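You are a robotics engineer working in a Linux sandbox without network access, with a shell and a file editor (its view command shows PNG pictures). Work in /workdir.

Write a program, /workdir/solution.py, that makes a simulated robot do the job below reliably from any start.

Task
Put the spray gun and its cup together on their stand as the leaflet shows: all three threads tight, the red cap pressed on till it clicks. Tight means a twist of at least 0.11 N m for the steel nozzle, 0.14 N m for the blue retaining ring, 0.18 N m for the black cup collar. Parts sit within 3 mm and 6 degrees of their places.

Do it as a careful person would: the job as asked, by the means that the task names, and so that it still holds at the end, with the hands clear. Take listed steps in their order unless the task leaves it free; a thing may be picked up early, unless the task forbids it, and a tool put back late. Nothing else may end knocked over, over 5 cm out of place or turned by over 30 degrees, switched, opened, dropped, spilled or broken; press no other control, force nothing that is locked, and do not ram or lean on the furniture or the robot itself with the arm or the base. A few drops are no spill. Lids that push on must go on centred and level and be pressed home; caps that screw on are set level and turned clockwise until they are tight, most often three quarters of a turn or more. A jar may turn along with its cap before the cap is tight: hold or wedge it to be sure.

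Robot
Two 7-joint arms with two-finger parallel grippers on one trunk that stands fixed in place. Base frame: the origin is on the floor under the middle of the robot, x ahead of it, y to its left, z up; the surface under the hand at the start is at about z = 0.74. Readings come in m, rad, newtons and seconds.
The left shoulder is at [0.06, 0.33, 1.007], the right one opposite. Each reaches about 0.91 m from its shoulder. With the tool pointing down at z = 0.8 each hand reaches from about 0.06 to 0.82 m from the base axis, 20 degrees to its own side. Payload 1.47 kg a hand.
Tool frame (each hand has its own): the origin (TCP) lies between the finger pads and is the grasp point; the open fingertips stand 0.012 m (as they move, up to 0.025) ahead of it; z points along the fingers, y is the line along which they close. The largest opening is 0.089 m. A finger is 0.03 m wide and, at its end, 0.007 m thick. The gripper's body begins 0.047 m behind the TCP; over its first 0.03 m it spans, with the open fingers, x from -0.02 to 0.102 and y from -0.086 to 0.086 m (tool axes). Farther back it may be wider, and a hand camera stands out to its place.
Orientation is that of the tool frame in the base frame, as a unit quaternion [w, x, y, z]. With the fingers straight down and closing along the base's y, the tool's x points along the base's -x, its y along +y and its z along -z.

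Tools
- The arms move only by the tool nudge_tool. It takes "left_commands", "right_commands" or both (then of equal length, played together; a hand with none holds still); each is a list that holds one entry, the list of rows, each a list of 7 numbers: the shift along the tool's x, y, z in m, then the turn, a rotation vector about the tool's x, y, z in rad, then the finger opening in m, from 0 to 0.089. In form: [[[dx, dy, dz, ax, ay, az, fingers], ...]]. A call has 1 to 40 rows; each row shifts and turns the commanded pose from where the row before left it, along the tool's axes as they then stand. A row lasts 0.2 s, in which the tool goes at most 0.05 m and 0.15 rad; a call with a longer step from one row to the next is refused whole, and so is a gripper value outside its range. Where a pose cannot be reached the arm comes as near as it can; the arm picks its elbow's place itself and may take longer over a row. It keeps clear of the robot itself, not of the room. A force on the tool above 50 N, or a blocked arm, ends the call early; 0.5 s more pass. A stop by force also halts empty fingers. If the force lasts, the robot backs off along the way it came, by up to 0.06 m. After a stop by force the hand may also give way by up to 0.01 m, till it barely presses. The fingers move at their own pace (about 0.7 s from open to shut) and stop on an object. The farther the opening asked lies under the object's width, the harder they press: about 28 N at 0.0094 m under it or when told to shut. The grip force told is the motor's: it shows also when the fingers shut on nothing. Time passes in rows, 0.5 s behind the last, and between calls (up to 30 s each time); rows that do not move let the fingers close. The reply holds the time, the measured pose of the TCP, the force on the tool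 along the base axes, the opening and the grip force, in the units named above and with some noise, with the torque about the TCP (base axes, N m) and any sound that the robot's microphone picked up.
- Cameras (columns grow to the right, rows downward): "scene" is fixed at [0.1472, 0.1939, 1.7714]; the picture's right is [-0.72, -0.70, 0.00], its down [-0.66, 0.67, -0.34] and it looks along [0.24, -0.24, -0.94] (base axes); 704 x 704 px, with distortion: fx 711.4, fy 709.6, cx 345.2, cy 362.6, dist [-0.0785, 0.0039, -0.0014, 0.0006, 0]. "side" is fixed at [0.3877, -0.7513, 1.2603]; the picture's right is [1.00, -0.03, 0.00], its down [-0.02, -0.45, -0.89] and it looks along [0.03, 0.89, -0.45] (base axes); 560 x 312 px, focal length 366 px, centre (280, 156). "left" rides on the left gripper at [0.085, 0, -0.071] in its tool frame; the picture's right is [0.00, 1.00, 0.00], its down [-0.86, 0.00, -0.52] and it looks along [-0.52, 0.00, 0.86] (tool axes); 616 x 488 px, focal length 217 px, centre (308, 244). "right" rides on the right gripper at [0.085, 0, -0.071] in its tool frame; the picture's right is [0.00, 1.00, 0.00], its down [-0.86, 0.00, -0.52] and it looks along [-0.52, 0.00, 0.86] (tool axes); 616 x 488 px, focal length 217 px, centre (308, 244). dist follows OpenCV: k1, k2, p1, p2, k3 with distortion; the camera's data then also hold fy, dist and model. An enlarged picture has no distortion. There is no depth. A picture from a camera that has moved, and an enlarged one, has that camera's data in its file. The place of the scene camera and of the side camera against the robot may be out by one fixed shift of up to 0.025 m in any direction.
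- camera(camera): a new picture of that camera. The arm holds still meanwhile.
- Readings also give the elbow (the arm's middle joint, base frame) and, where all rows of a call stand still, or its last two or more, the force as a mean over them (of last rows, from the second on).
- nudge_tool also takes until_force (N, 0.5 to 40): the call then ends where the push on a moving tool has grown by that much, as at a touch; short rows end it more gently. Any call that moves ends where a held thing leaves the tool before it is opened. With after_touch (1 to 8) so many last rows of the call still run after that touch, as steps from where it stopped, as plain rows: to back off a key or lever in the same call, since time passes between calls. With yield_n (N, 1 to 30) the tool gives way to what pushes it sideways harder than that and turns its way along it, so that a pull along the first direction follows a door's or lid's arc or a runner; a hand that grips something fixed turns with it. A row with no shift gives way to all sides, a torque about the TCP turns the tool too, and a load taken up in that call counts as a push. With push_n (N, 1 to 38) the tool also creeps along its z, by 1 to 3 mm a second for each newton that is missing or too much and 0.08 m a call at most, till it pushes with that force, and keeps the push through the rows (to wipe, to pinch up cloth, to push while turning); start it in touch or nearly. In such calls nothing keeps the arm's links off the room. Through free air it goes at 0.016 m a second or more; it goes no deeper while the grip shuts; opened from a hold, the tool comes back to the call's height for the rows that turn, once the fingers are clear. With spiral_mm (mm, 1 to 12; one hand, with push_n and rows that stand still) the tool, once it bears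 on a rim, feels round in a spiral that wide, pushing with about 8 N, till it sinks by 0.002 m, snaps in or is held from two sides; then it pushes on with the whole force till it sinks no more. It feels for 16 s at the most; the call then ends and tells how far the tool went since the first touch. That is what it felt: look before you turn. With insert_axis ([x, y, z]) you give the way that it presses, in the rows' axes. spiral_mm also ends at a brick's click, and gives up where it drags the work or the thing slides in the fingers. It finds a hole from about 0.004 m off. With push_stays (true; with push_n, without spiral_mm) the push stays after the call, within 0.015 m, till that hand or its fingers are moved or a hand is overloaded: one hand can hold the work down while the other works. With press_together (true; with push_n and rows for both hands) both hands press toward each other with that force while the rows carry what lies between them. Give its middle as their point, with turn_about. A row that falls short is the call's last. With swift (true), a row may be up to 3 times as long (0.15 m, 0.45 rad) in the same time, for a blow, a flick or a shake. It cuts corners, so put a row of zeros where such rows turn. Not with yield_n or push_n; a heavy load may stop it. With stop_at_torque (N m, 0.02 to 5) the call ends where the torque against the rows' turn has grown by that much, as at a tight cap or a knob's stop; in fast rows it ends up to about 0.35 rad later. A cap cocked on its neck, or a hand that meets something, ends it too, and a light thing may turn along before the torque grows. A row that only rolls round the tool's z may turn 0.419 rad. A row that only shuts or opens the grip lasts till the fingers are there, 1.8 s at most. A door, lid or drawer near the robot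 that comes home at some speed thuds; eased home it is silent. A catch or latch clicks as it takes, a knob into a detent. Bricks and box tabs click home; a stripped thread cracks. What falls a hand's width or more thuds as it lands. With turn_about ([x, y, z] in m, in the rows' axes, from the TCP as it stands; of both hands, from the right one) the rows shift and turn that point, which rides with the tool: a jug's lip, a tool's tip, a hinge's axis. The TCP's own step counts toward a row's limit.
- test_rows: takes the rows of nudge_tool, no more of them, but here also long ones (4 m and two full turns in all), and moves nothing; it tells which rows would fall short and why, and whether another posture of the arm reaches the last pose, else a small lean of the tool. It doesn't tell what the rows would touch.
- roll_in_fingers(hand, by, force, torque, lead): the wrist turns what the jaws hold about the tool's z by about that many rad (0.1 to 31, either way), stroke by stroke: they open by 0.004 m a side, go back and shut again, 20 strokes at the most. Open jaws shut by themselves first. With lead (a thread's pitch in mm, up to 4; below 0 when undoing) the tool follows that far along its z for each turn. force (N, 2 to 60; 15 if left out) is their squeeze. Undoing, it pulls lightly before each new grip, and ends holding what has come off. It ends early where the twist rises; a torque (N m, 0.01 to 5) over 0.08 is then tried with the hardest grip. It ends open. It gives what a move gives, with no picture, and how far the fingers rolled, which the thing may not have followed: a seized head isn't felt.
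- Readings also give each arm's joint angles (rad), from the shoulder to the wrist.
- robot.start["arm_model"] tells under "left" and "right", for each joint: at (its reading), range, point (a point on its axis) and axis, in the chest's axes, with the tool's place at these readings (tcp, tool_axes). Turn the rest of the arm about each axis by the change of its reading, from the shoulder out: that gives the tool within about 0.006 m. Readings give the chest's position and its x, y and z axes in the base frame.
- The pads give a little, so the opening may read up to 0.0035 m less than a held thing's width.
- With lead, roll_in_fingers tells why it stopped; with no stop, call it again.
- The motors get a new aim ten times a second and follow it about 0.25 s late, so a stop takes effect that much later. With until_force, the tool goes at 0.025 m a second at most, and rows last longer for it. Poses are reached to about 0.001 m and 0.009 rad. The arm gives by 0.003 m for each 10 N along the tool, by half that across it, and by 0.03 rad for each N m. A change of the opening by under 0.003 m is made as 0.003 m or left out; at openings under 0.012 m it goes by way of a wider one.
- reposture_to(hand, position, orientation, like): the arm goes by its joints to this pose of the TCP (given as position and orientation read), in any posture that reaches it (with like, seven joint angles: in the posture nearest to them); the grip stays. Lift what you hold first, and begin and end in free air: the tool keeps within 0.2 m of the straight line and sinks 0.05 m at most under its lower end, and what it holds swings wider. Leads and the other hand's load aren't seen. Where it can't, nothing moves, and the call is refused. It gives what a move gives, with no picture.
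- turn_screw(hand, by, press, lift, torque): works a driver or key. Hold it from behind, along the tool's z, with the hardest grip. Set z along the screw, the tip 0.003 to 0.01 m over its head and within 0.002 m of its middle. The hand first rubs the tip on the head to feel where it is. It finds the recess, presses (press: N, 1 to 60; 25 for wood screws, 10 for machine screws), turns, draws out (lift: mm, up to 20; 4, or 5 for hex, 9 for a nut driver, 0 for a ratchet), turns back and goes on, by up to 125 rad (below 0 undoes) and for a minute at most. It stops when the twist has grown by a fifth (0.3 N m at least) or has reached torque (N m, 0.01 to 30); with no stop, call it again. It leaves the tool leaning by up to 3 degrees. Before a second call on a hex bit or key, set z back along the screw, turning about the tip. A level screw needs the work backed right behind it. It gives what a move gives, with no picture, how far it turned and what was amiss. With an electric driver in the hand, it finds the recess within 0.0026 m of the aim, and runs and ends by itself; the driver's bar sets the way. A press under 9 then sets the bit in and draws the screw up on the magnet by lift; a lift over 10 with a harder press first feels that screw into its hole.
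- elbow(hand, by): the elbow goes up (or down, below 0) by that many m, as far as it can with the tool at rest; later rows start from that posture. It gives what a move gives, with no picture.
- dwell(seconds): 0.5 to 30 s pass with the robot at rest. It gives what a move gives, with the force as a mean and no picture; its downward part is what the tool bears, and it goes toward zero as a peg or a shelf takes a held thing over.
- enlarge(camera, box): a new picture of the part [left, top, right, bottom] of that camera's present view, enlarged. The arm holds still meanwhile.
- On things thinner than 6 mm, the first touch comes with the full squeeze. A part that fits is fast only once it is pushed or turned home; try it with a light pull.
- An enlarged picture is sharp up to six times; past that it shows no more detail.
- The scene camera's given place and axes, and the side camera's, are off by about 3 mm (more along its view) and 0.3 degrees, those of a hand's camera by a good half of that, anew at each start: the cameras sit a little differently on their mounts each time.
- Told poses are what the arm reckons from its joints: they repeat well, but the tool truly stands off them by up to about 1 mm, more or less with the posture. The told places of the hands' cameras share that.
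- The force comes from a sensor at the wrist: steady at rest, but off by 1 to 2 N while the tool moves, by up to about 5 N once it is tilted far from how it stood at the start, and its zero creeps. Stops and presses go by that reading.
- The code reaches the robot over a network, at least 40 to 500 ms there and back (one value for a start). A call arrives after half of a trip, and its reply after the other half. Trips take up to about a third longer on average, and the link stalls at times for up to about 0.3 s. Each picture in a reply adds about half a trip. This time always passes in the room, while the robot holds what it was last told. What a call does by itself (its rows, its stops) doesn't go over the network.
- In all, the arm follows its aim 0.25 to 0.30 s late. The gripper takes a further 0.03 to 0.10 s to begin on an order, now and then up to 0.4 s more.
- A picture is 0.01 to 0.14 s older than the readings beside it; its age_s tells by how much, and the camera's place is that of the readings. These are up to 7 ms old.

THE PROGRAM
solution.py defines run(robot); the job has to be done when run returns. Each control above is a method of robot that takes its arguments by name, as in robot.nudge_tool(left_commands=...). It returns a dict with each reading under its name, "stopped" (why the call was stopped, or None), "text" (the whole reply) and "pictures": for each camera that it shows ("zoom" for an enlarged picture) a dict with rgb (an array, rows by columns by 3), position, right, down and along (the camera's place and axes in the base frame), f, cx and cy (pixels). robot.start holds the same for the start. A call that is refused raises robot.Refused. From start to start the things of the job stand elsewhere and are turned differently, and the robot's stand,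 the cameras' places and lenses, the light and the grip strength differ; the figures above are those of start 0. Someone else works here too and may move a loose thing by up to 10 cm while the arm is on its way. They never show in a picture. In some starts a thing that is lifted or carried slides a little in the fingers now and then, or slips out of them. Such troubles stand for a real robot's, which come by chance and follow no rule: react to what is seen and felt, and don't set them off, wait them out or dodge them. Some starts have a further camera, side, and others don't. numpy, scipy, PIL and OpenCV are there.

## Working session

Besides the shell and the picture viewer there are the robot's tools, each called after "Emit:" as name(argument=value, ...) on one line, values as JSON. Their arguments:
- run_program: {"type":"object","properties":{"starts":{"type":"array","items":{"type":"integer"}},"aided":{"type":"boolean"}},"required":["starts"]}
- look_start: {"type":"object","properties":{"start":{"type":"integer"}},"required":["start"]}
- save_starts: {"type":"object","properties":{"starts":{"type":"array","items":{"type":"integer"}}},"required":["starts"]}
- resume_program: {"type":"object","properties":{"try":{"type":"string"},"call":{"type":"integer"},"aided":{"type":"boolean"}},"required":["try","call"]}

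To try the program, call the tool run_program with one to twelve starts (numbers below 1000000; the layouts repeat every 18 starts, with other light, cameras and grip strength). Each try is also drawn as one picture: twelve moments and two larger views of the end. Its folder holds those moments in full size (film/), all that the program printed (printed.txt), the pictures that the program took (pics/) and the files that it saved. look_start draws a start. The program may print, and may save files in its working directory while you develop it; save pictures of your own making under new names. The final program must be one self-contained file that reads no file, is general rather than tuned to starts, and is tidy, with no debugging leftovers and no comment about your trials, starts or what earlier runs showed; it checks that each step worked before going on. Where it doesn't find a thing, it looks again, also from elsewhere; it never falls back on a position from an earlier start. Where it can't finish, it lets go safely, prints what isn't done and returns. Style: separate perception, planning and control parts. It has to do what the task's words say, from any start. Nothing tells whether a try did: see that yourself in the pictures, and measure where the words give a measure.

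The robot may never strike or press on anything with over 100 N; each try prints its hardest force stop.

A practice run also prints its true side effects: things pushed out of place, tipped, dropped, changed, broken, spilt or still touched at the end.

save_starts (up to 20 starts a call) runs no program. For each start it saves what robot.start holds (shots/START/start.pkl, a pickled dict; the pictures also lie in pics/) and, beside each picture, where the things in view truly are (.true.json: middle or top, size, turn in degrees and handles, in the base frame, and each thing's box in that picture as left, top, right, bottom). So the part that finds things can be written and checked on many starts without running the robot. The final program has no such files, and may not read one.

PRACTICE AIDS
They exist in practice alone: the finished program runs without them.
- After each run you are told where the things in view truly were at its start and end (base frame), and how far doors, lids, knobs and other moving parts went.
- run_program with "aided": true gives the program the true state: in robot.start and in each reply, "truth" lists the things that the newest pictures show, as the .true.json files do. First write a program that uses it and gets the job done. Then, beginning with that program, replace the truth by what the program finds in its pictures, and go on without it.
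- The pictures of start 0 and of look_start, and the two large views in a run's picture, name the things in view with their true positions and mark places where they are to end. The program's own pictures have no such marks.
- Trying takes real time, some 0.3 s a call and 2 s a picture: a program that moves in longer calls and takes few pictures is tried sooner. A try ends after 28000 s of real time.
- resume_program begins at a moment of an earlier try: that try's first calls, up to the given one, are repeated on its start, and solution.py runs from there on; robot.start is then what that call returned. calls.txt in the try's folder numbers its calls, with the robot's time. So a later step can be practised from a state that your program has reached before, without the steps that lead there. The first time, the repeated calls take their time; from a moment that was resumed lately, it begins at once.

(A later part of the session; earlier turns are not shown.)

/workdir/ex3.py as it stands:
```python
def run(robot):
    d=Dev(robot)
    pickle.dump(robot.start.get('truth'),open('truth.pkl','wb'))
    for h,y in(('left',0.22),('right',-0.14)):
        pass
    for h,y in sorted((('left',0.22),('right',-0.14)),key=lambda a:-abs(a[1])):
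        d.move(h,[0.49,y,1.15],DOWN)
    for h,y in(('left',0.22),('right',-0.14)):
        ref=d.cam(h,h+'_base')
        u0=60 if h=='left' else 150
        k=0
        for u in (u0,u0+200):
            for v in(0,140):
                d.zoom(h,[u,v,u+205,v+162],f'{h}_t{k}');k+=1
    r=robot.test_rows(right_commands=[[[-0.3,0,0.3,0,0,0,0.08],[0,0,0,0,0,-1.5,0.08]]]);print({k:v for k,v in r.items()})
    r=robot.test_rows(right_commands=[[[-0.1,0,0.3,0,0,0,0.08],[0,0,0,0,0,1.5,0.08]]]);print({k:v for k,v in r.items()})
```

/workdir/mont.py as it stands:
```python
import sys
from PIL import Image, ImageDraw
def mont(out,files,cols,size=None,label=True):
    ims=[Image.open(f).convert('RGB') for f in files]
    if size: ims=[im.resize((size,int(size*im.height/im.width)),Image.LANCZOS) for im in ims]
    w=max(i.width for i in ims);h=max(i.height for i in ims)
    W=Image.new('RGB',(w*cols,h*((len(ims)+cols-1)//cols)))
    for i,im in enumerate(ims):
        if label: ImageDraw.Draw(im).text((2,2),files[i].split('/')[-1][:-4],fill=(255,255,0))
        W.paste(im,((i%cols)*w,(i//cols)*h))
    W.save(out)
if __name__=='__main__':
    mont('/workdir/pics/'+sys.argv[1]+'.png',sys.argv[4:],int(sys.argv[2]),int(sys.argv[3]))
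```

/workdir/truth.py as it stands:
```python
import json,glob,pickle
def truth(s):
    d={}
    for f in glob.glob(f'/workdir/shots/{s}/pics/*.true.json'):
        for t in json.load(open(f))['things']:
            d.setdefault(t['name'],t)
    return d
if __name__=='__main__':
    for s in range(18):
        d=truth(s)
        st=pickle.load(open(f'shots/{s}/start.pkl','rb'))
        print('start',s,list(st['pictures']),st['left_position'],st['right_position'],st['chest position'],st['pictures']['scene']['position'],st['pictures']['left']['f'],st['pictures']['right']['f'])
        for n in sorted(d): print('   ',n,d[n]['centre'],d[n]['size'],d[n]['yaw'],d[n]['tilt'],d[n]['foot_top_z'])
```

View /workdir/pics/a.png

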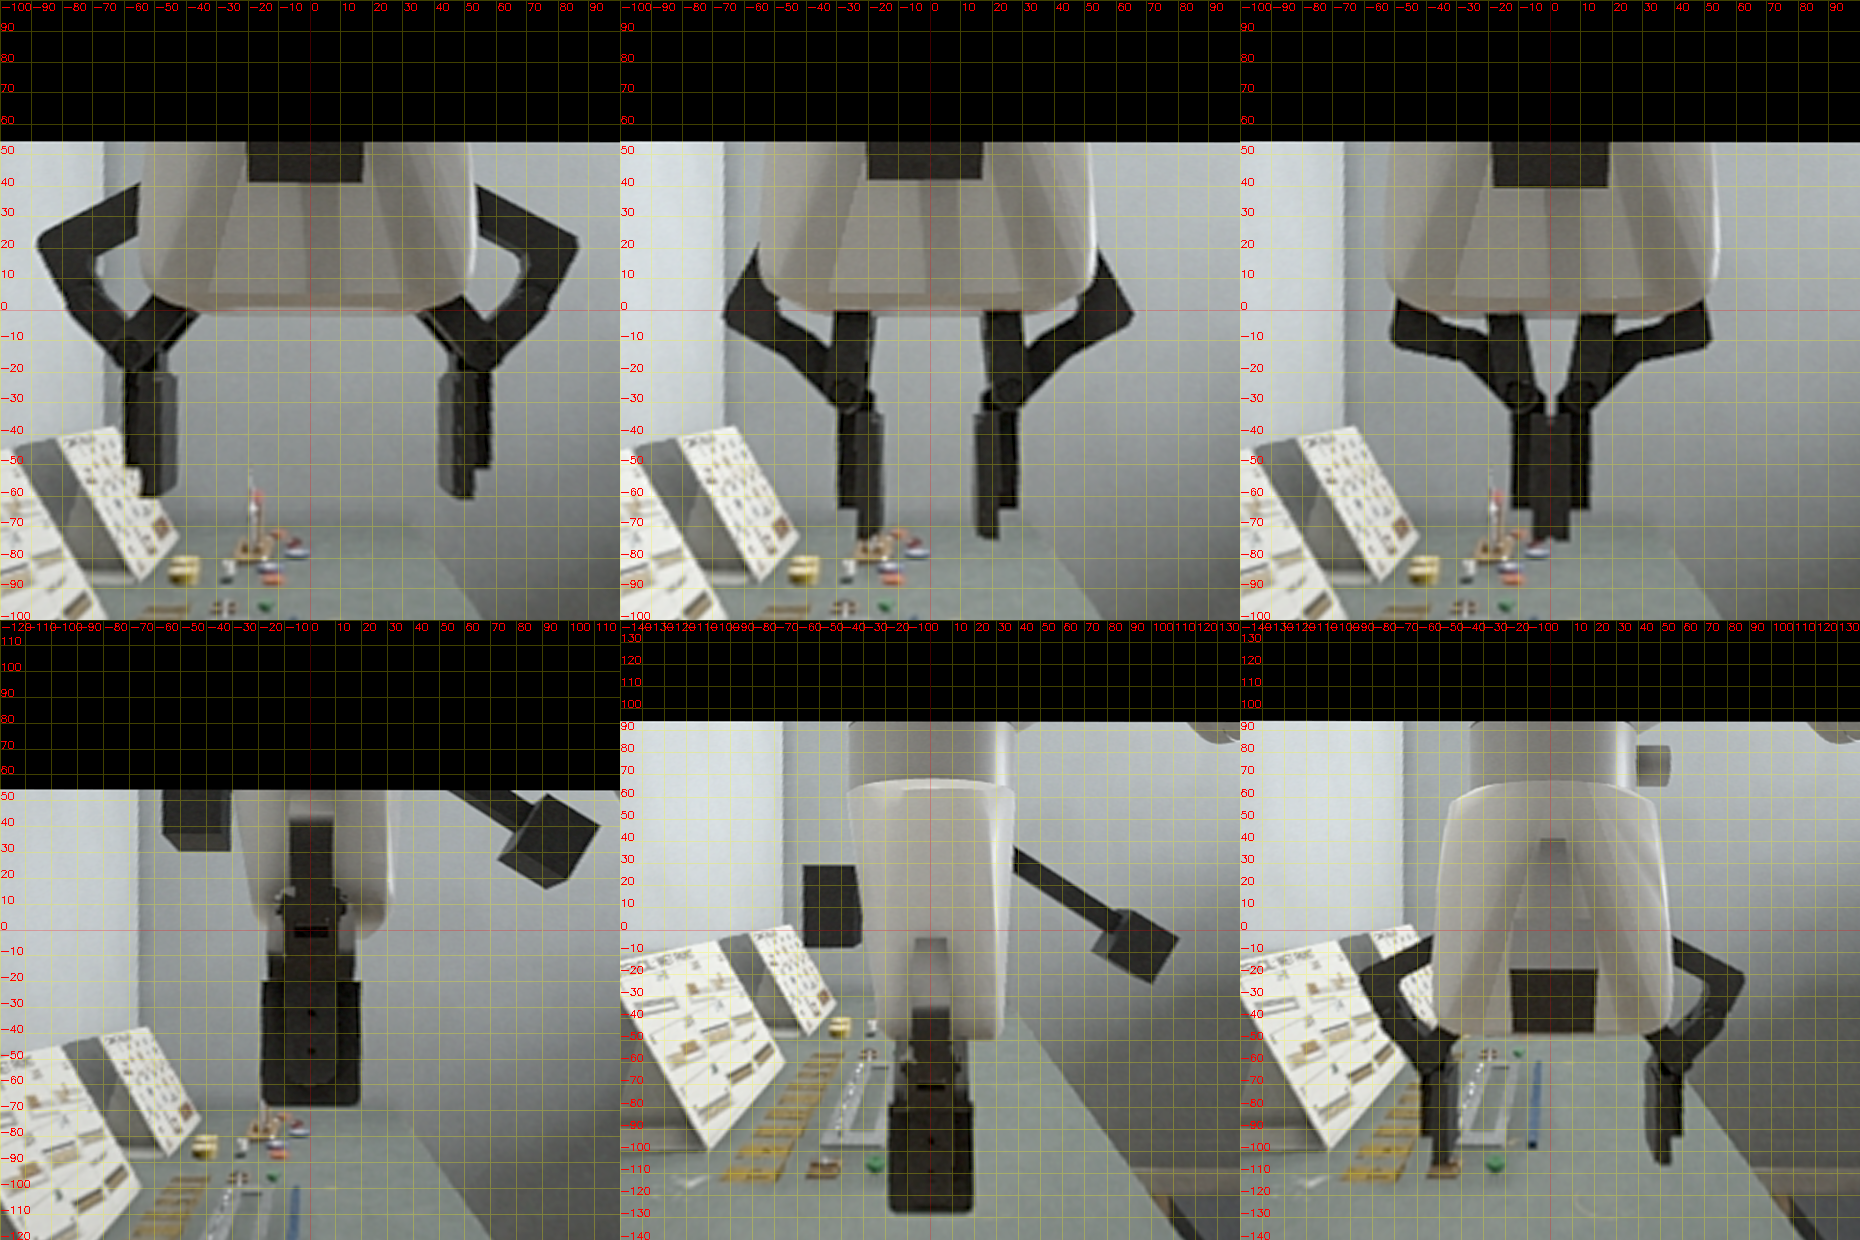

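Emit:
run_program(starts=[11], aided=true)

```text
start 11: the program ran to its end; ended at 5 s after 14 calls; force stops 0; side effects: none; picture: runs/007_start11/film.png
truly, at the start (base frame, m): needle spring middle [0.557, 0.106, 0.76], turned 121.0 degrees; paint needle middle [0.472, -0.03, 0.775], turned -85.0 degrees; white gasket middle [0.477, -0.084, 0.757], turned -85.0 degrees; black baffle ring middle [0.558, -0.16, 0.744], turned -136.0 degrees; brass air cap middle [0.492, -0.229, 0.758], turned -14.0 degrees; grey outer cup middle [0.661, 0.364, 0.772], turned 173.0 degrees; white cup liner middle [0.621, 0.251, 0.769], turned 76.0 degrees; green strainer middle [0.379, -0.06, 0.751], turned 32.0 degrees; yellow cup lid middle [0.397, 0.168, 0.758], turned -155.0 degrees; steel nozzle middle [0.658, -0.078, 0.752], turned 80.0 degrees; blue retaining ring middle [0.486, -0.163, 0.753], turned 58.0 degrees; black cup collar middle [0.674, 0.081, 0.748], turned 142.0 degrees; red spout cap middle [0.47, 0.116, 0.748], turned 96.0 degrees; parts block middle [0.472, -0.035, 0.748], turned -85.0 degrees
truly, at the end (base frame, m): needle spring middle [0.557, 0.106, 0.76], turned 121.0 degrees; paint needle middle [0.472, -0.03, 0.775], turned -85.0 degrees; white gasket middle [0.477, -0.084, 0.757], turned -85.0 degrees; black baffle ring middle [0.558, -0.16, 0.744], turned -136.0 degrees; brass air cap middle [0.492, -0.229, 0.758], turned -14.0 degrees; grey outer cup middle [0.661, 0.364, 0.772], turned 173.0 degrees; white cup liner middle [0.621, 0.251, 0.769], turned 76.0 degrees; green strainer middle [0.379, -0.06, 0.751], turned 32.0 degrees; yellow cup lid middle [0.397, 0.168, 0.758], turned -155.0 degrees; steel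 nozzle middle [0.658, -0.078, 0.752], turned 80.0 degrees; blue retaining ring middle [0.486, -0.163, 0.753], turned 58.0 degrees; black cup collar middle [0.674, 0.081, 0.748], turned 142.0 degrees; red spout cap middle [0.47, 0.116, 0.748], turned 96.0 degrees; parts block middle [0.472, -0.035, 0.748], turned -85.0 degrees
aw': 142.0, 'tilt': 0, 'foot_top_z': [0.74, 0.756]}, {'name': 'red spout cap', 'centre': [0.47, 0.116, 0.748], 'size': [0.022, 0.022, 0.017], 'yaw': 96.0, 'tilt': 0, 'foot_top_z': [0.74, 0.757]}, {'name': 'parts block', 'centre': [0.472, -0.035, 0.748], 'size': [0.15, 0.04, 0.016], 'yaw': -85.0, 'tilt': 0, 'foot_top_z': [0.74, 0.756]}], 'pictures': {}}
{'stopped': None, 'text': 'every row is in reach', 'every row is in reach': '', 'truth': [{'name': 'needle spring', 'centre': [0.557, 0.106, 0.76], 'size': [0.009, 0.009, 0.024], 'yaw': 121.0, 'tilt': 0, 'foot_top_z': [0.748, 0.772]}, {'name': 'paint needle', 'centre': [0.472, -0.03, 0.775], 'size': [0.009, 0.009, 0.059], 'yaw': -85.0, 'tilt': 0, 'foot_top_z': [0.746, 0.805]}, {'name': 'white gasket', 'centre': [0.477, -0.084, 0.757], 'size': [0.03, 0.03, 0.003], 'yaw': -85.0, 'tilt': 0, 'foot_top_z': [0.756, 0.759]}, {'name': 'black baffle ring', 'centre': [0.558, -0.16, 0.744], 'size': [0.03, 0.03, 0.009], 'yaw': -136.0, 'tilt': 0, 'foot_top_z': [0.74, 0.749]}, {'name': 'brass air cap', 'centre': [0.492, -0.229, 0.758], 'size': [0.031, 0.031, 0.037], 'yaw': -14.0, 'tilt': 0, 'foot_top_z': [0.74, 0.777]}, {'name': 'grey outer cup', 'centre': [0.661, 0.364, 0.772], 'size': [0.052, 0.052, 0.064], 'yaw': 173.0, 'tilt': 0, 'foot_top_z': [0.74, 0.804]}, {'name': 'white cup liner', 'centre': [0.621, 0.251, 0.769], 'size': [0.051, 0.051, 0.058], 'yaw': 76.0, 'tilt': 0, 'foot_top_z': [0.74, 0.798]}, {'name':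 'green strainer', 'centre': [0.379, -0.06, 0.751], 'size': [0.051, 0.051, 0.022], 'yaw': 32.0, 'tilt': 0, 'foot_top_z': [0.74, 0.762]}, {'name': 'yellow cup lid', 'centre': [0.397, 0.168, 0.758], 'size': [0.051, 0.051, 0.036], 'yaw': -155.0, 'tilt': 0, 'foot_top_z': [0.74, 0.776]}, {'name': 'steel nozzle', 'centre': [0.658, -0.078, 0.752], 'size': [0.021, 0.021, 0.024], 'yaw': 80.0, 'tilt': 0, 'foot_top_z': [0.74, 0.764]}, {'name': 'blue retaining ring', 'centre': [0.486, -0.163, 0.753], 'size': [0.043, 0.043, 0.026], 'yaw': 58.0, 'tilt': 0, 'foot_top_z': [0.74, 0.766]}, {'name': 'black cup collar', 'centre': [0.674, 0.081, 0.748], 'size': [0.06, 0.06, 0.016], 'yaw': 142.0, 'tilt': 0, 'foot_top_z': [0.74, 0.756]}, {'name': 'red spout cap', 'centre': [0.47, 0.116, 0.748], 'size': [0.022, 0.022, 0.017], 'yaw': 96.0, 'tilt': 0, 'foot_top_z': [0.74, 0.757]}, {'name': 'parts block', 'centre': [0.472, -0.035, 0.748], 'size': [0.15, 0.04, 0.016], 'yaw': -85.0, 'tilt': 0, 'foot_top_z': [0.74, 0.756]}], 'pictures': {}}
```

```bash
cd /workdir
cut -c1-420 runs/007_start11/printed.txt | head -2; R=runs/007_start11; python3 mont.py a 3 616 $R/left_base.png $R/left_t1.png $R/right_t3.png
```

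```text
{'stopped': None, 'text': 'right hand would fall short: row 1, 2 (row 1: the arm is stretched; short by 0.062 m and 0.0 rad; no clear posture reaches the last pose from here; it does with the tool turned by [-0.035, -0.524, 0.0] rad about the base axes)', 'right hand would fall short': 'row 1, 2 (row 1: the arm is stretched; short by 0.062 m and 0.0 rad; no clear posture reaches the last pose from here; it does with 
{'stopped': None, 'text': 'every row is in reach', 'every row is in reach': '', 'truth': [{'name': 'needle spring', 'centre': [0.557, 0.106, 0.76], 'size': [0.009, 0.009, 0.024], 'yaw': 121.0, 'tilt': 0, 'foot_top_z': [0.748, 0.772]}, {'name': 'paint needle', 'centre': [0.472, -0.03, 0.775], 'size': [0.009, 0.009, 0.059], 'yaw': -85.0, 'tilt': 0, 'foot_top_z': [0.746, 0.805]}, {'name': 'white gasket', 'centre': [0.47
```

View /workdir/pics/a.png

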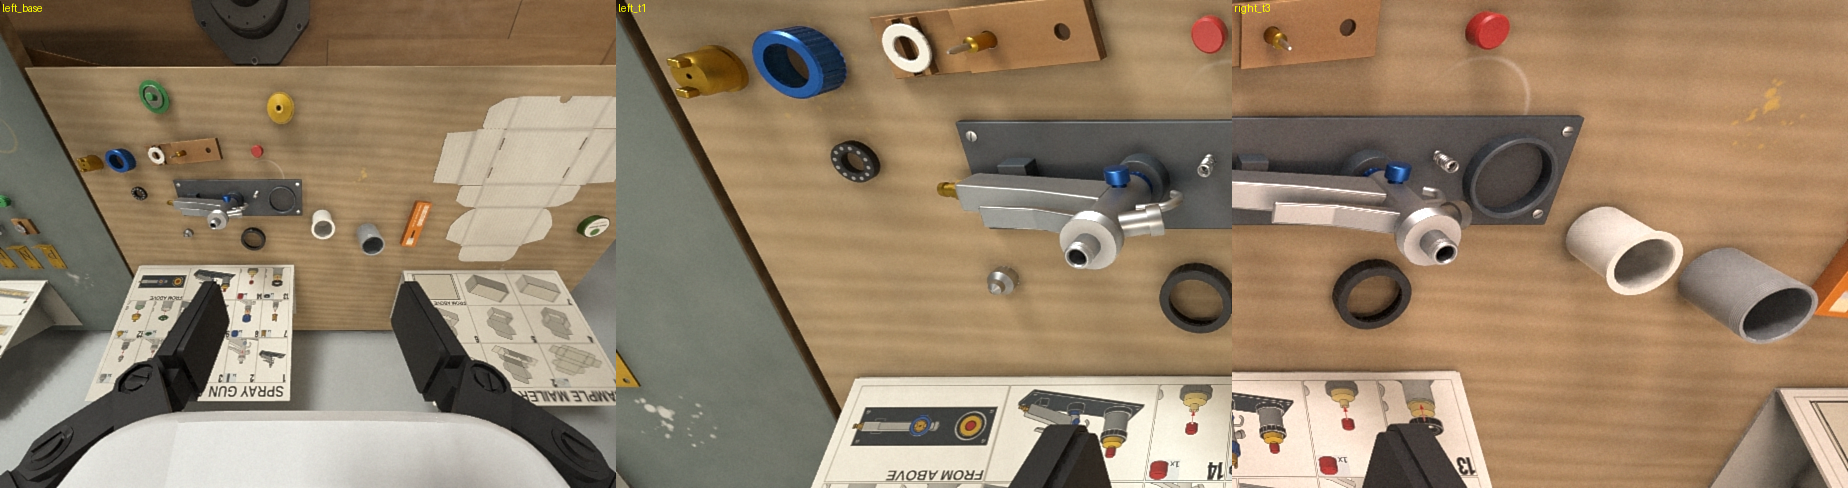

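```bash
mkdir -p /workdir/src; cd /workdir
cat > src/a_geometry.py <<'E'
"""Assemble the spray gun and its cup on their stand, in the leaflet's order."""

from dataclasses import dataclass

import cv2
import numpy as np
from scipy.optimize import least_squares
from scipy.spatial.transform import Rotation

# =============================================================================
# Geometry
# =============================================================================

MM = 0.001
UP = np.array([0.0, 0.0, 1.0])
TOOL_DOWN = np.diag([-1.0, 1.0, -1.0])


def turn(vector):
    """Rotation matrix of a rotation vector."""
    return Rotation.from_rotvec(vector).as_matrix()


def turn_vector(matrix):
    return Rotation.from_matrix(matrix).as_rotvec()


def norm(vectors):
    return np.linalg.norm(vectors, axis=-1)


def unit(vectors):
    return vectors / np.maximum(norm(vectors), 1e-12)[..., None]


def heading(angle):
    return np.array([np.cos(angle), np.sin(angle), 0.0])


def wrap(angle, period=2 * np.pi):
    return (angle + period / 2) % period - period / 2


class Pose:
    """A frame: its origin and its axes (as columns) in a parent frame."""

    def __init__(self, origin, axes=None):
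        self.origin = np.array(origin, float)
        self.axes = np.eye(3) if axes is None else np.array(axes, float)

    def outward(self, points):
        return np.asarray(points) @ self.axes.T + self.origin

    def inward(self, points):
        return (np.asarray(points) - self.origin) @ self.axes

    def __mul__(self, other):
        return Pose(self.outward(other.origin), self.axes @ other.axes)

    def inverse(self):
        return Pose(-self.origin @ self.axes, self.axes.T)

    def shifted(self, shift):
        return Pose(self.origin + shift, self.axes)

    def at_height(self, z):
        return Pose([self.origin[0], self.origin[1], z], self.axes)

    @property
    def tilt(self):
        """Angle between the frame's z axis and the vertical line."""
        return float(np.arccos(min(1.0, abs(self.axes[2, 2]))))


class Shape:
    """A solid of revolution, given by its closed (radius, height) outline in mm."""

    CELL = 0.1 * MM

    def __init__(self, outline):
        self.outline = np.array(outline, float) * MM
        self.radius, self.height = self.outline.max(axis=0)
        self.low = self.outline[:, 1].min()
        cells = np.round((self.outline - [0, self.low]) / self.CELL).astype(np.int32)
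        section = np.zeros((cells[:, 1].max() + 3, cells[:, 0].max() + 3), np.uint8)
        cv2.fillPoly(section, [cells], 1)
        self.section = cv2.erode(section, np.ones((3, 3), np.uint8)).astype(bool)

    def hides(self, points, eye):
        """Which points does the solid hide from the eye? All in the solid's frame."""
        steps = np.arange(0.4 * MM, 2 * self.radius + self.height - self.low, 0.5 * MM)
        along = points[:, None] + unit(eye - points)[:, None] * steps[:, None]
        rows = np.round((along[..., 2] - self.low) / self.CELL).astype(int)
        columns = np.round(norm(along[..., :2]) / self.CELL).astype(int)
        last_row, last_column = np.array(self.section.shape) - 1
        inside = self.section[np.clip(rows, 0, last_row), np.minimum(columns, last_column)]
        return (inside & (rows > 0)).any(axis=1)

    def edges(self, eye, spacing=MM):
        """Points and directions of the creases and contours that the eye can see."""
        points, directions = [], []
        bearing, distance = np.arctan2(eye[1], eye[0]), max(norm(eye[:2]), 1e-6)
        for (r, z), (next_r, next_z) in zip(self.outline, np.roll(self.outline, -1, axis=0)):
            if r > 0:
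                angles = np.linspace(0, 2 * np.pi, max(16, int(2 * np.pi * r / spacing)), endpoint=False)
                c, s = np.cos(angles), np.sin(angles)
                points.append(np.stack([r * c, r * s, np.full_like(c, z)], 1))
                directions.append(np.stack([-s, c, 0 * c], 1))
            if next_z - z > 2 * MM and r > 0:
                cosine = (r + (next_r - r) / (next_z - z) * (eye[2] - z)) / distance
                for angle in bearing + np.arccos(cosine) * np.array([-1, 1]) if abs(cosine) < 1 else []:
                    start, end = r * heading(angle) + z * UP, next_r * heading(angle) + next_z * UP
                    shares = np.linspace(0, 1, max(3, int(norm(end - start) / spacing) + 2))[1:-1, None]
                    points.append(start + shares * (end - start))
                    directions.append(np.tile(unit(end - start), (len(shares), 1)))
        points, directions = np.concatenate(points), np.concatenate(directions)
        seen = ~self.hides(points, eye)
        return points[seen], directions[seen]


def fingertip_lead(opening):
    """How far the fingertips stand ahead of the TCP; the fingers swing on a linkage."""
    return np.sqrt(0.055 ** 2 - (opening / 2 - 0.0089) ** 2) - 0.030


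def hand_boxes(opening):
    """The hand as boxes (low corner, high corner) in the tool frame; the camera comes last."""
    tip, pad = fingertip_lead(opening), opening / 2
    finger = [((-0.015, pad, tip - 0.011), (0.015, pad + 0.007, tip)),
              ((-0.015, pad, tip - 0.040), (0.015, pad + 0.0135, tip - 0.010)),
              ((-0.015, pad, tip - 0.056), (0.015, pad + 0.022, tip - 0.040)),
              ((-0.009, pad, tip - 0.095), (0.009, pad + 0.036, tip - 0.052)),
              ((-0.009, pad, tip - 0.095), (0.009, pad + 0.050, tip - 0.060))]
    mirrored = [((low[0], -high[1], low[2]), (high[0], -low[1], high[2])) for low, high in finger]
    body = [((-0.030, -0.055, -0.100), (0.030, 0.055, -0.048)),
            ((-0.038, -0.052, -0.160), (0.038, 0.052, -0.100)),
            ((-0.050, -0.055, -0.230), (0.050, 0.055, -0.160)),
            ((-0.059, -0.020, -0.122), (-0.030, 0.020, -0.081)),
            ((0.030, -0.010, -0.130), (0.080, 0.010, -0.090)),
            ((0.068, -0.021, -0.102), (0.110, 0.021, -0.062))]
    return np.array(finger + mirrored + body)


def boxes_hide(boxes, points, eye):
    """Which points do the boxes hide from the eye? All in the boxes' frame."""
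    way = (points - eye)[:, None]
    way = np.where(np.abs(way) < 1e-9, 1e-9, way)
    first, second = (boxes[:, 0] - eye) / way, (boxes[:, 1] - eye) / way
    enter, leave = np.minimum(first, second).max(-1), np.maximum(first, second).min(-1)
    return ((enter < leave) & (enter < 1) & (leave > 0)).any(axis=1)
E
cat > src/c_fitting.py <<'E'


# =============================================================================
# Perception: fitting shapes to pictures
# =============================================================================

def sample(image, pixels):
    """Values of an image at (column, row) places; the border is repeated."""
    flat = (pixels.reshape(-1, 2) - 0.5).astype(np.float32)
    grid = np.resize(flat, (-(-len(flat) // 1024), 1024, 2))
    values = cv2.remap(image, grid, None, cv2.INTER_LINEAR, borderMode=cv2.BORDER_REPLICATE)
    return values.reshape(-1, *image.shape[2:])[:len(flat)].reshape(pixels.shape[:-1] + image.shape[2:])


class View:
    """A picture of a hand's camera, with the pose of that hand and its opening."""

    def __init__(self, picture, tool, opening, mount_error):
        self.rgb = picture["rgb"]
        self.focal = picture["f"]
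        self.centre = np.array([picture["cx"], picture["cy"]])
        self.size = np.array(self.rgb.shape[1::-1])
        axes = np.stack([picture["right"], picture["down"], picture["along"]], 1)
        self.told = Pose(picture["position"], Rotation.from_matrix(axes).as_matrix())
        self.tool, self.opening = tool, opening
        self.camera = self.corrected(mount_error)
        self._tensors = {}

    def corrected(self, mount_error):
        """The camera's pose, given its shift and turn on the mount in its own axes."""
        return self.told * Pose(mount_error[:3], turn(mount_error[3:]))

    def project(self, points, camera=None):
        local = (camera or self.camera).inward(points)
        return self.centre + self.focal * local[..., :2] / np.maximum(local[..., 2:], 1e-3)

    def pixels_per_metre(self, point):
        return self.focal / max(self.camera.inward(point)[2], 1e-3)

    def shows(self, points, margin=0.5 * MM):
        """Which points lie inside the picture and are not hidden by the hand itself?"""
        pixels = self.project(points)
        inside = ((pixels > 3) & (pixels < self.size - 3)).all(axis=-1)
        boxes = hand_boxes(self.opening)[:-2] + np.array([-margin, margin])[:, None]
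        return inside & ~boxes_hide(boxes, self.tool.inward(points), self.tool.inward(self.camera.origin))

    def contrast(self, pixels, normals, blur):
        """Squared colour gradient across and along an edge, in units of the picture's grain."""
        blur = round(blur * 4) / 4
        if blur not in self._tensors:
            image = cv2.GaussianBlur(np.log(self.rgb.astype(np.float32) + 25), (0, 0), blur)
            dx, dy = (cv2.Sobel(image, cv2.CV_32F, *order, scale=blur / 8) for order in ((1, 0), (0, 1)))
            tensor = np.stack([(dx * dx).sum(2), (dx * dy).sum(2), (dy * dy).sum(2)], 2)
            self._tensors[blur] = tensor / (3 * np.median(tensor[..., 0] + tensor[..., 2]) + 0.025 ** 2)
        xx, xy, yy = np.moveaxis(sample(self._tensors[blur], pixels), -1, 0)
        across = np.maximum(xx * normals[..., 0] ** 2 + 2 * xy * normals[..., 0] * normals[..., 1]
                            + yy * normals[..., 1] ** 2, 0)
        return across, xx + yy - across


@dataclass
class Fit:
    pose: Pose
    support: float          # share of the expected edges that the pictures show


def expected_edges(view, shape, pose, others=(), spacing=MM):
    """Edge points of a posed shape (in its own frame) that a view shows, and their normals in it."""
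    points, directions = shape.edges(pose.inward(view.camera.origin), spacing)
    world = pose.outward(points)
    seen = view.shows(world)
    for other, other_pose in others:
        seen &= ~other.hides(other_pose.inward(world), other_pose.inward(view.camera.origin))
    along = unit(view.project(pose.outward(points + 0.1 * MM * directions)) - view.project(world))
    return points[seen], np.stack([-along[seen, 1], along[seen, 0]], 1)


def edge_scores(view, shape, pose, shifts, step, others=()):
    """How well the shape's edges meet edges of the picture, for each shift of its pose."""
    points, normals = expected_edges(view, shape, pose, others, max(2 * step, shape.radius / 8))
    if len(points) < 12:
        return np.zeros(len(shifts))
    blur = np.clip(0.5 * step * view.pixels_per_metre(pose.origin), 1.0, 6.0)
    across, along = view.contrast(view.project(pose.outward(points) + shifts[:, None]), normals, blur)
    return ((across - along) / (across + along + 2 * np.sqrt(across) + 1)).mean(axis=1)


def search(views, shape, pose, reach, others=(), directions=np.eye(3)[:2]):
    """Shift the pose along two directions, by up to reach, to where the edges fit best."""
    while True:
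        step = max(reach / 12, 0.25 * MM)
        line = np.arange(-np.ceil(reach / step), np.ceil(reach / step) + 1) * step
        shifts = np.stack(np.meshgrid(line, line), -1).reshape(-1, 2) @ directions
        scores = sum(edge_scores(view, shape, pose, shifts, step, others) for view in views)
        pose = pose.shifted(shifts[np.argmax(scores)])
        if step < 0.5 * MM:
            return pose
        reach = 2.5 * step


def snap(view, shape, pose, reach, others=()):
    """Find, for each expected edge point, the picture's edge within reach of it."""
    points, normals = expected_edges(view, shape, pose, others)
    if not len(points):
        return points, normals, normals, np.zeros(0)
    reach = max(reach * view.pixels_per_metre(pose.origin), 1.5)
    offsets = np.linspace(-reach, reach, 25)
    pixels = view.project(pose.outward(points))
    across, along = view.contrast(pixels[:, None] + normals[:, None] * offsets[:, None], normals[:, None], 1.25)
    strength = np.sqrt(across)
    inner = strength[:, 1:-1]
    peaks = (inner > strength[:, :-2]) & (inner >= strength[:, 2:]) & (across > 3 * along)[:, 1:-1]
    trust = peaks * inner ** 2 / (inner ** 2 + 1)
    best = np.argmax(trust * np.sqrt(inner) * np.exp(-1.5 * (offsets[1:-1] / reach) ** 2), axis=1)
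    rows = np.arange(len(points))
    before, at, after = (strength[rows, best + k] for k in range(3))
    fraction = np.clip(0.5 * (before - after) / np.minimum(before - 2 * at + after, -1e-9), -0.5, 0.5)
    found = offsets[best + 1] + fraction * (offsets[1] - offsets[0])
    return points, normals, pixels + normals * found[:, None], trust[rows, best]


def edge_misfit(view, matches, pose, camera=None):
    """Weighted distances (in units of 0.15 mm) between expected and found edges."""
    points, normals, found, trust = matches
    gaps = ((view.project(pose.outward(points), camera) - found) * normals).sum(axis=1)
    return np.sqrt(trust) * gaps / max(0.15 * MM * view.pixels_per_metre(pose.origin), 0.5)


def support(views, shape, pose, others=()):
    trust = np.concatenate([snap(view, shape, pose, 0.4 * MM, others)[3] for view in views])
    return float(trust.mean()) if len(trust) >= 20 else 0.0


def refine(views, shape, start, height_slack=0.0, tilt_slack=0.0, others=()):
    """Least-squares pose of a shape; the slacks tell how far its height and tilt may be off."""
    slack = np.array([0.02, 0.02, height_slack, tilt_slack, tilt_slack])
    free = slack > 0

    def posed(values):
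        change = np.zeros(6)
        change[:5][free] = values * slack[free]
        return Pose(start.origin + change[:3], turn(change[3:]) @ start.axes)

    def misfit(values):
        pose = posed(values)
        return np.concatenate([edge_misfit(v, m, pose) for v, m in zip(views, matches)] + [values] * 4)

    values = np.zeros(free.sum())
    for reach in (1.0 * MM, 0.7 * MM, 0.5 * MM, 0.4 * MM):
        matches = [snap(view, shape, posed(values), reach, others) for view in views]
        values = least_squares(misfit, values, loss="cauchy", x_scale="jac", max_nfev=12).x
    return Fit(posed(values), support(views, shape, posed(values), others))


def locate(views, shape, guess, reach, height_slack=0.0, tilt_slack=0.0, others=()):
    return refine(views, shape, search(views, shape, guess, reach, others), height_slack, tilt_slack, others)
E
cat > shapes0.py <<'E'
OUT=dict(
spring=[(3.3,0),(4.5,0),(4.5,24),(3.3,24)],
needle=[(0,0),(4.5,0),(4.5,33),(2,35),(2,54),(0.7,59),(0,59)],
gasket=[(8,0),(15,0),(15,3),(8,3)],
baffle=[(8,0),(15,0),(15,9),(8,9)],
nozzle=[(0,0),(10.4,0),(10.4,11.3),(6,15.3),(5.3,21.3),(1.1,24),(0,24)],
aircap=[(0,0),(15.4,0),(15.4,4),(13.4,4),(13.4,24.5),(11,28.5),(0,28.5)],
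ring=[(18,0),(21.5,0),(21.5,24.5),(20,26),(14.3,26),(14.3,22),(18,22)],
cup=[(0,0),(25.3,0),(25.6,64),(23.2,64),(23.2,3),(0,3)],
liner=[(0,0),(22,0),(22,56),(25.4,56),(25.4,58),(20.3,58),(20.3,2),(0,2)],
strainer=[(0,0),(19.2,0),(19.2,6),(25.4,6),(25.4,8),(18,8),(18,12.5),(17,13.5),(16,13.5),(16,8),(6,8),(6,22),(0,22)],
lid=[(0,0),(25.3,0),(25.3,3.5),(21,3.5),(21,19),(7.5,25),(7.5,36),(4.5,36),(4.5,20),(0,20)],
collar=[(26.5,0),(30,0),(30,16),(22.3,16),(22.3,13),(26.5,13)],
cap=[(0,0),(11,0),(11,16),(9.8,17),(0,17)],
gun=[(0,-30),(17,-30),(17,-19),(7.5,-19),(7.5,-0.8),(6.7,0),(6,0),(5.2,-0.8),(5.2,-18),(0,-18)],
seat=[(26,0),(30,0),(30,12),(27.5,12),(26,10.5)],
)
E
cat > dv.py <<'E'
import glob,pickle,sys
exec(''.join(open(f).read() for f in sorted(glob.glob('/workdir/src/[a-y]_*.py'))))
from rect import grid
CAM_IN_TOOL=Pose([0.085,0,-0.071],np.array([[0,1,0],[-0.8566,0,-0.516],[-0.516,0,0.8566]]).T)
def loadview(f,opening=0.0887,err=np.zeros(6)):
    p=pickle.load(open(f,'rb'))
    if isinstance(p,dict):
        cam=Pose(p['position'],np.stack([p['right'],p['down'],p['along']],1))
        return View(p,cam*CAM_IN_TOOL.inverse(),opening,err)
    return p
def overlay(view,shape,pose,others=(),size=450,text='',pad=1.35,gamma=0.75):
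    pts,n,found,tr=snap(view,shape,pose,0.4*MM,others)
    allp=view.project(pose.outward(shape.edges(pose.inward(view.camera.origin))[0]))
    c=(allp.min(0)+allp.max(0))/2;h=(allp.max(0)-allp.min(0)).max()/2*pad;k=size/2/h
    M=np.array([[k,0,size/2-k*(c[0]-.5)-.5],[0,k,size/2-k*(c[1]-.5)-.5]])
    im=cv2.warpAffine(np.ascontiguousarray(view.rgb[:,:,::-1]),M,(size,size),flags=cv2.INTER_CUBIC)
    im=(255*(im/255.)**gamma).astype('uint8')
    for p,t in zip(view.project(pose.outward(pts)),tr):
        q=(p-c)*k+size/2-.5
        cv2.circle(im,(int(q[0]*16),int(q[1]*16)),12,(0,255,0) if t>0.5 else (255,0,255),-1,cv2.LINE_AA,4)
    cv2.putText(im,text,(2,12),0,0.45,(0,0,0),3);cv2.putText(im,text,(2,12),0,0.45,(0,255,255))
    return im
E
cat > t1.py <<'E'
from dv import *
from shapes0 import OUT
from truth import truth
import time
NM=dict(spring='needle spring',needle='paint needle',gasket='white gasket',baffle='black baffle ring',nozzle='steel nozzle',aircap='brass air cap',ring='blue retaining ring',cup='grey outer cup',liner='white cup liner',strainer='green strainer',lid='yellow cup lid',collar='black cup collar',cap='red spout cap')
T=truth(3);ims=[]
for k,o in OUT.items():
    sh=Shape(o)
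    if k in NM:
        t=T[NM[k]];f='top_'+NM[k].split()[-1]+NM[k][:2];g=Pose([*t['centre'][:2],t['foot_top_z'][0]])
        if k=='baffle': continue
    else: f,g={'gun':('gun_top1',Pose([0.619,-0.043,0.884])),'seat':('seat_top1',Pose([0.621,0.061,0.748]))}[k]
    v=loadview(f'runs/006_start3/{f}.pkl');t0=time.time()
    fit=locate([v],sh,g,0.01)
    print(k,np.round((fit.pose.origin-g.origin)*1000,2),round(fit.support,2),round(time.time()-t0,2))
    ims.append(overlay(v,sh,fit.pose,text=k,size=380,pad=1.1))
grid(ims,5,'pics/a.png')
E
python3 t1.py
```

```text
spring [-0.4  -1.11  0.  ] 0.74 0.16
needle [-0.63  0.17  0.  ] 0.73 0.16
gasket [-0.82  0.77  0.  ] 0.85 0.15
nozzle [-0.87  0.4   0.  ] 0.75 0.15
aircap [-0.48  1.09  0.  ] 0.76 0.18
ring [-0.98  1.1   0.  ] 0.88 0.22
cup [-2.03 -0.57  0.  ] 0.65 0.23
liner [-0.73 -1.58  0.  ] 0.7 0.26
strainer [-1.42 -1.41  0.  ] 0.8 0.25
lid [-1.82  0.49  0.  ] 0.54 0.22
collar [-0.44  3.54  0.  ] 0.66 0.23
cap [-1.67  0.48  0.  ] 0.89 0.14
gun [-0.27 -1.64  0.  ] 0.83 0.19
seat [-2.08 -0.62  0.  ] 0.5 0.23
```

View /workdir/pics/a.png

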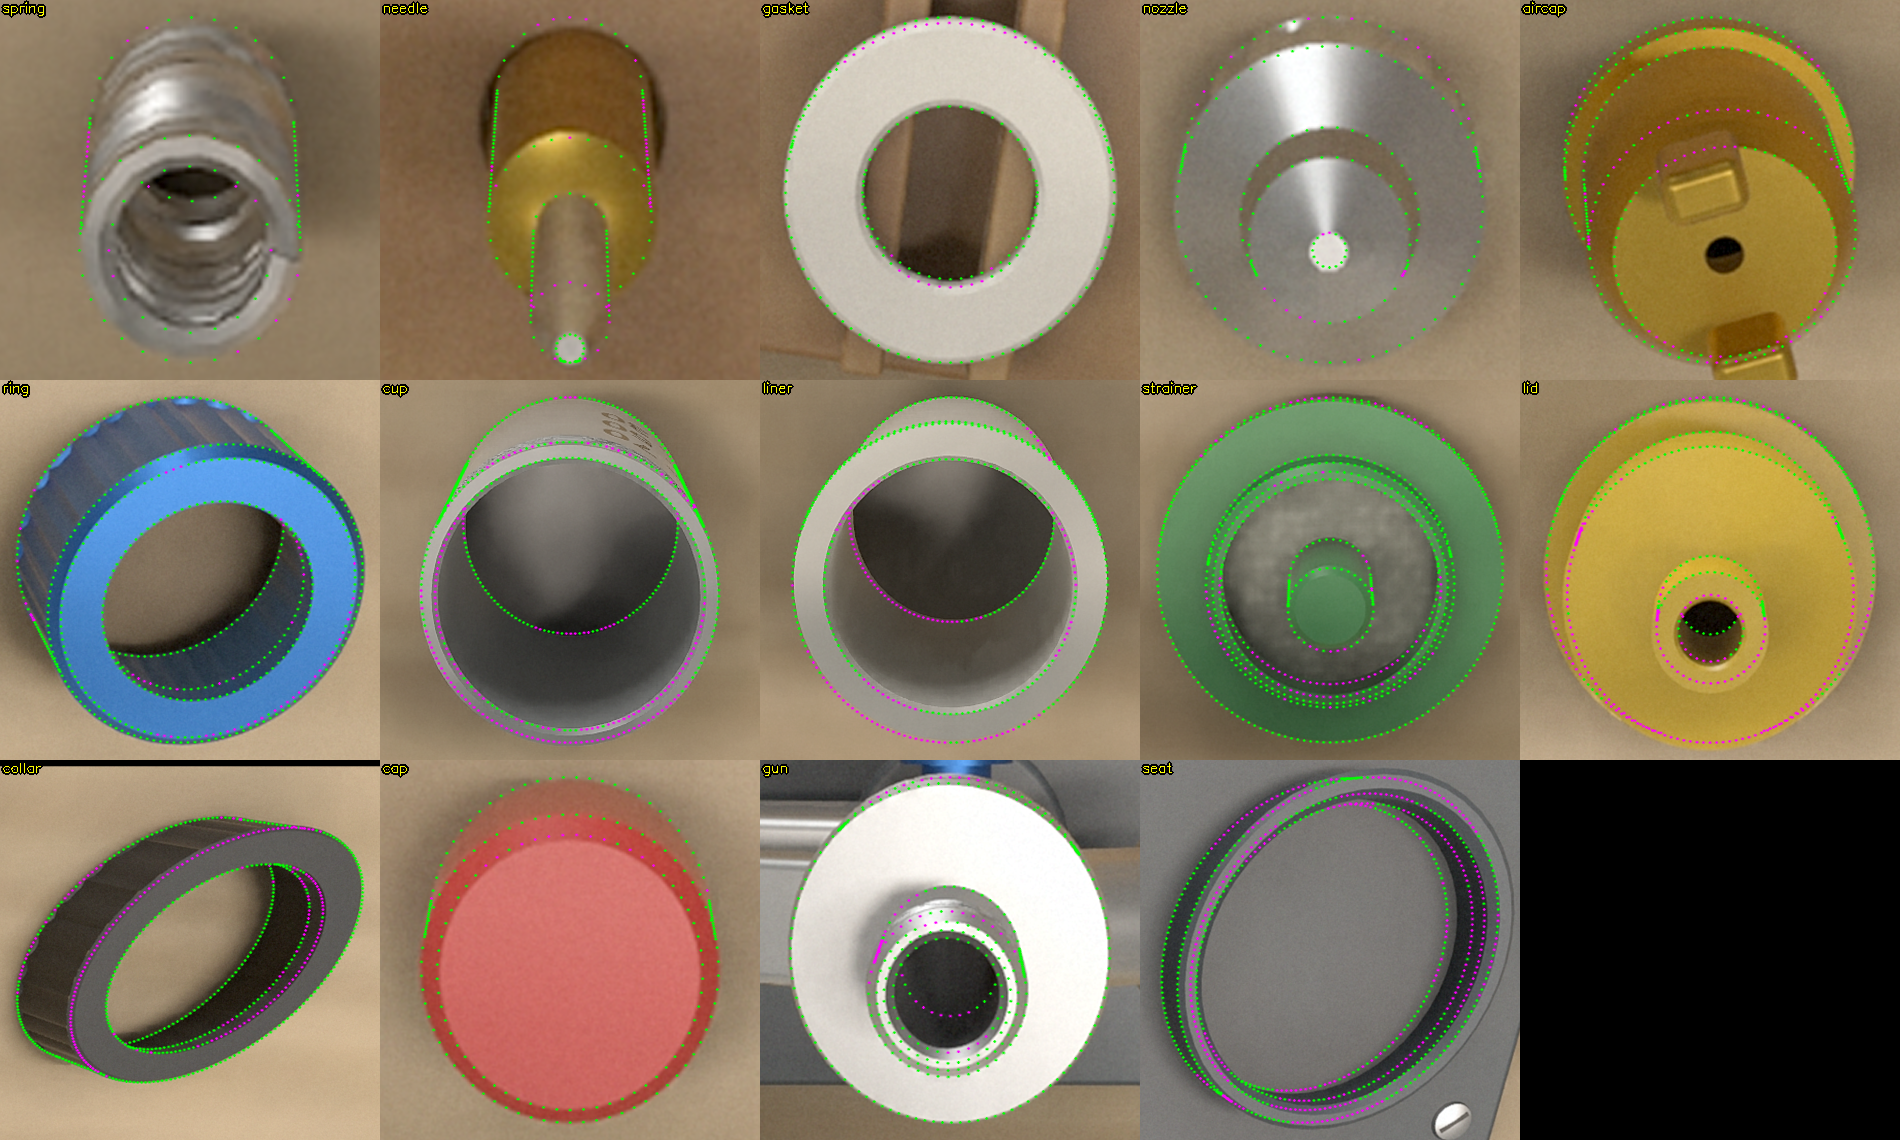

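```bash
cd /workdir; cat > t2.py <<'E'
from dv import *
from shapes0 import OUT
R='runs/007_start11/'
V=[loadview(R+f'{h}_t{k}.pkl') for h in('left','right') for k in range(4)]
g=locate([V[1],V[7]],Shape(OUT['gun']),Pose([0.57,0.04,0.884]),0.03,0.003);print(g.pose.origin,g.support)
s=locate([V[3],V[7]],Shape(OUT['seat']),Pose([0.57,0.15,0.748]),0.03);print(s.pose.origin,s.support)
G=g.pose.origin;d=s.pose.origin-G;print(norm(d[:2]),np.degrees(np.arctan2(d[1],d[0])))
e=unit(np.array([d[0],d[1],0]));f=np.cross(UP,e)
ims=[]
for h in('left','right'):
    us=np.arange(-0.16,0.17,0.00025);vs=np.arange(-0.15,0.07,0.00025)*-1
    P=np.array([G[0],G[1],0.748])+us[None,:,None]*e+np.arange(0.07,-0.07,-0.00025)[:,None,None]*f
    out=np.zeros(P.shape,'uint8')
    for k in range(4):
        v=loadview(R+f'{h}_t{k}.pkl');uv=v.project(P);m=((uv>1)&(uv<v.size-1)).all(-1)
        out[m]=sample(v.rgb,uv)[m][:,::-1]
    for u in range(-160,170,20):
        x=(u+160)*4;cv2.line(out,(x,0),(x,600),(0,255,255),1);cv2.putText(out,str(u),(x+2,10),0,0.4,(0,0,255))
    for w in range(-60,70,20):
        y=(70-w)*4;cv2.line(out,(0,y),(1400,y),(0,255,255),1);cv2.putText(out,str(w),(2,y-2),0,0.4,(0,0,255))
    ims.append(out)
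grid(ims,1,'pics/a.png')
E
python3 t2.py
```

```text
[0.56790009 0.05519883 0.88279226] 0.48531413199213497
[0.56608757 0.15963819 0.748     ] 0.56425289575878
0.10445508028279404 90.99425251558074
```

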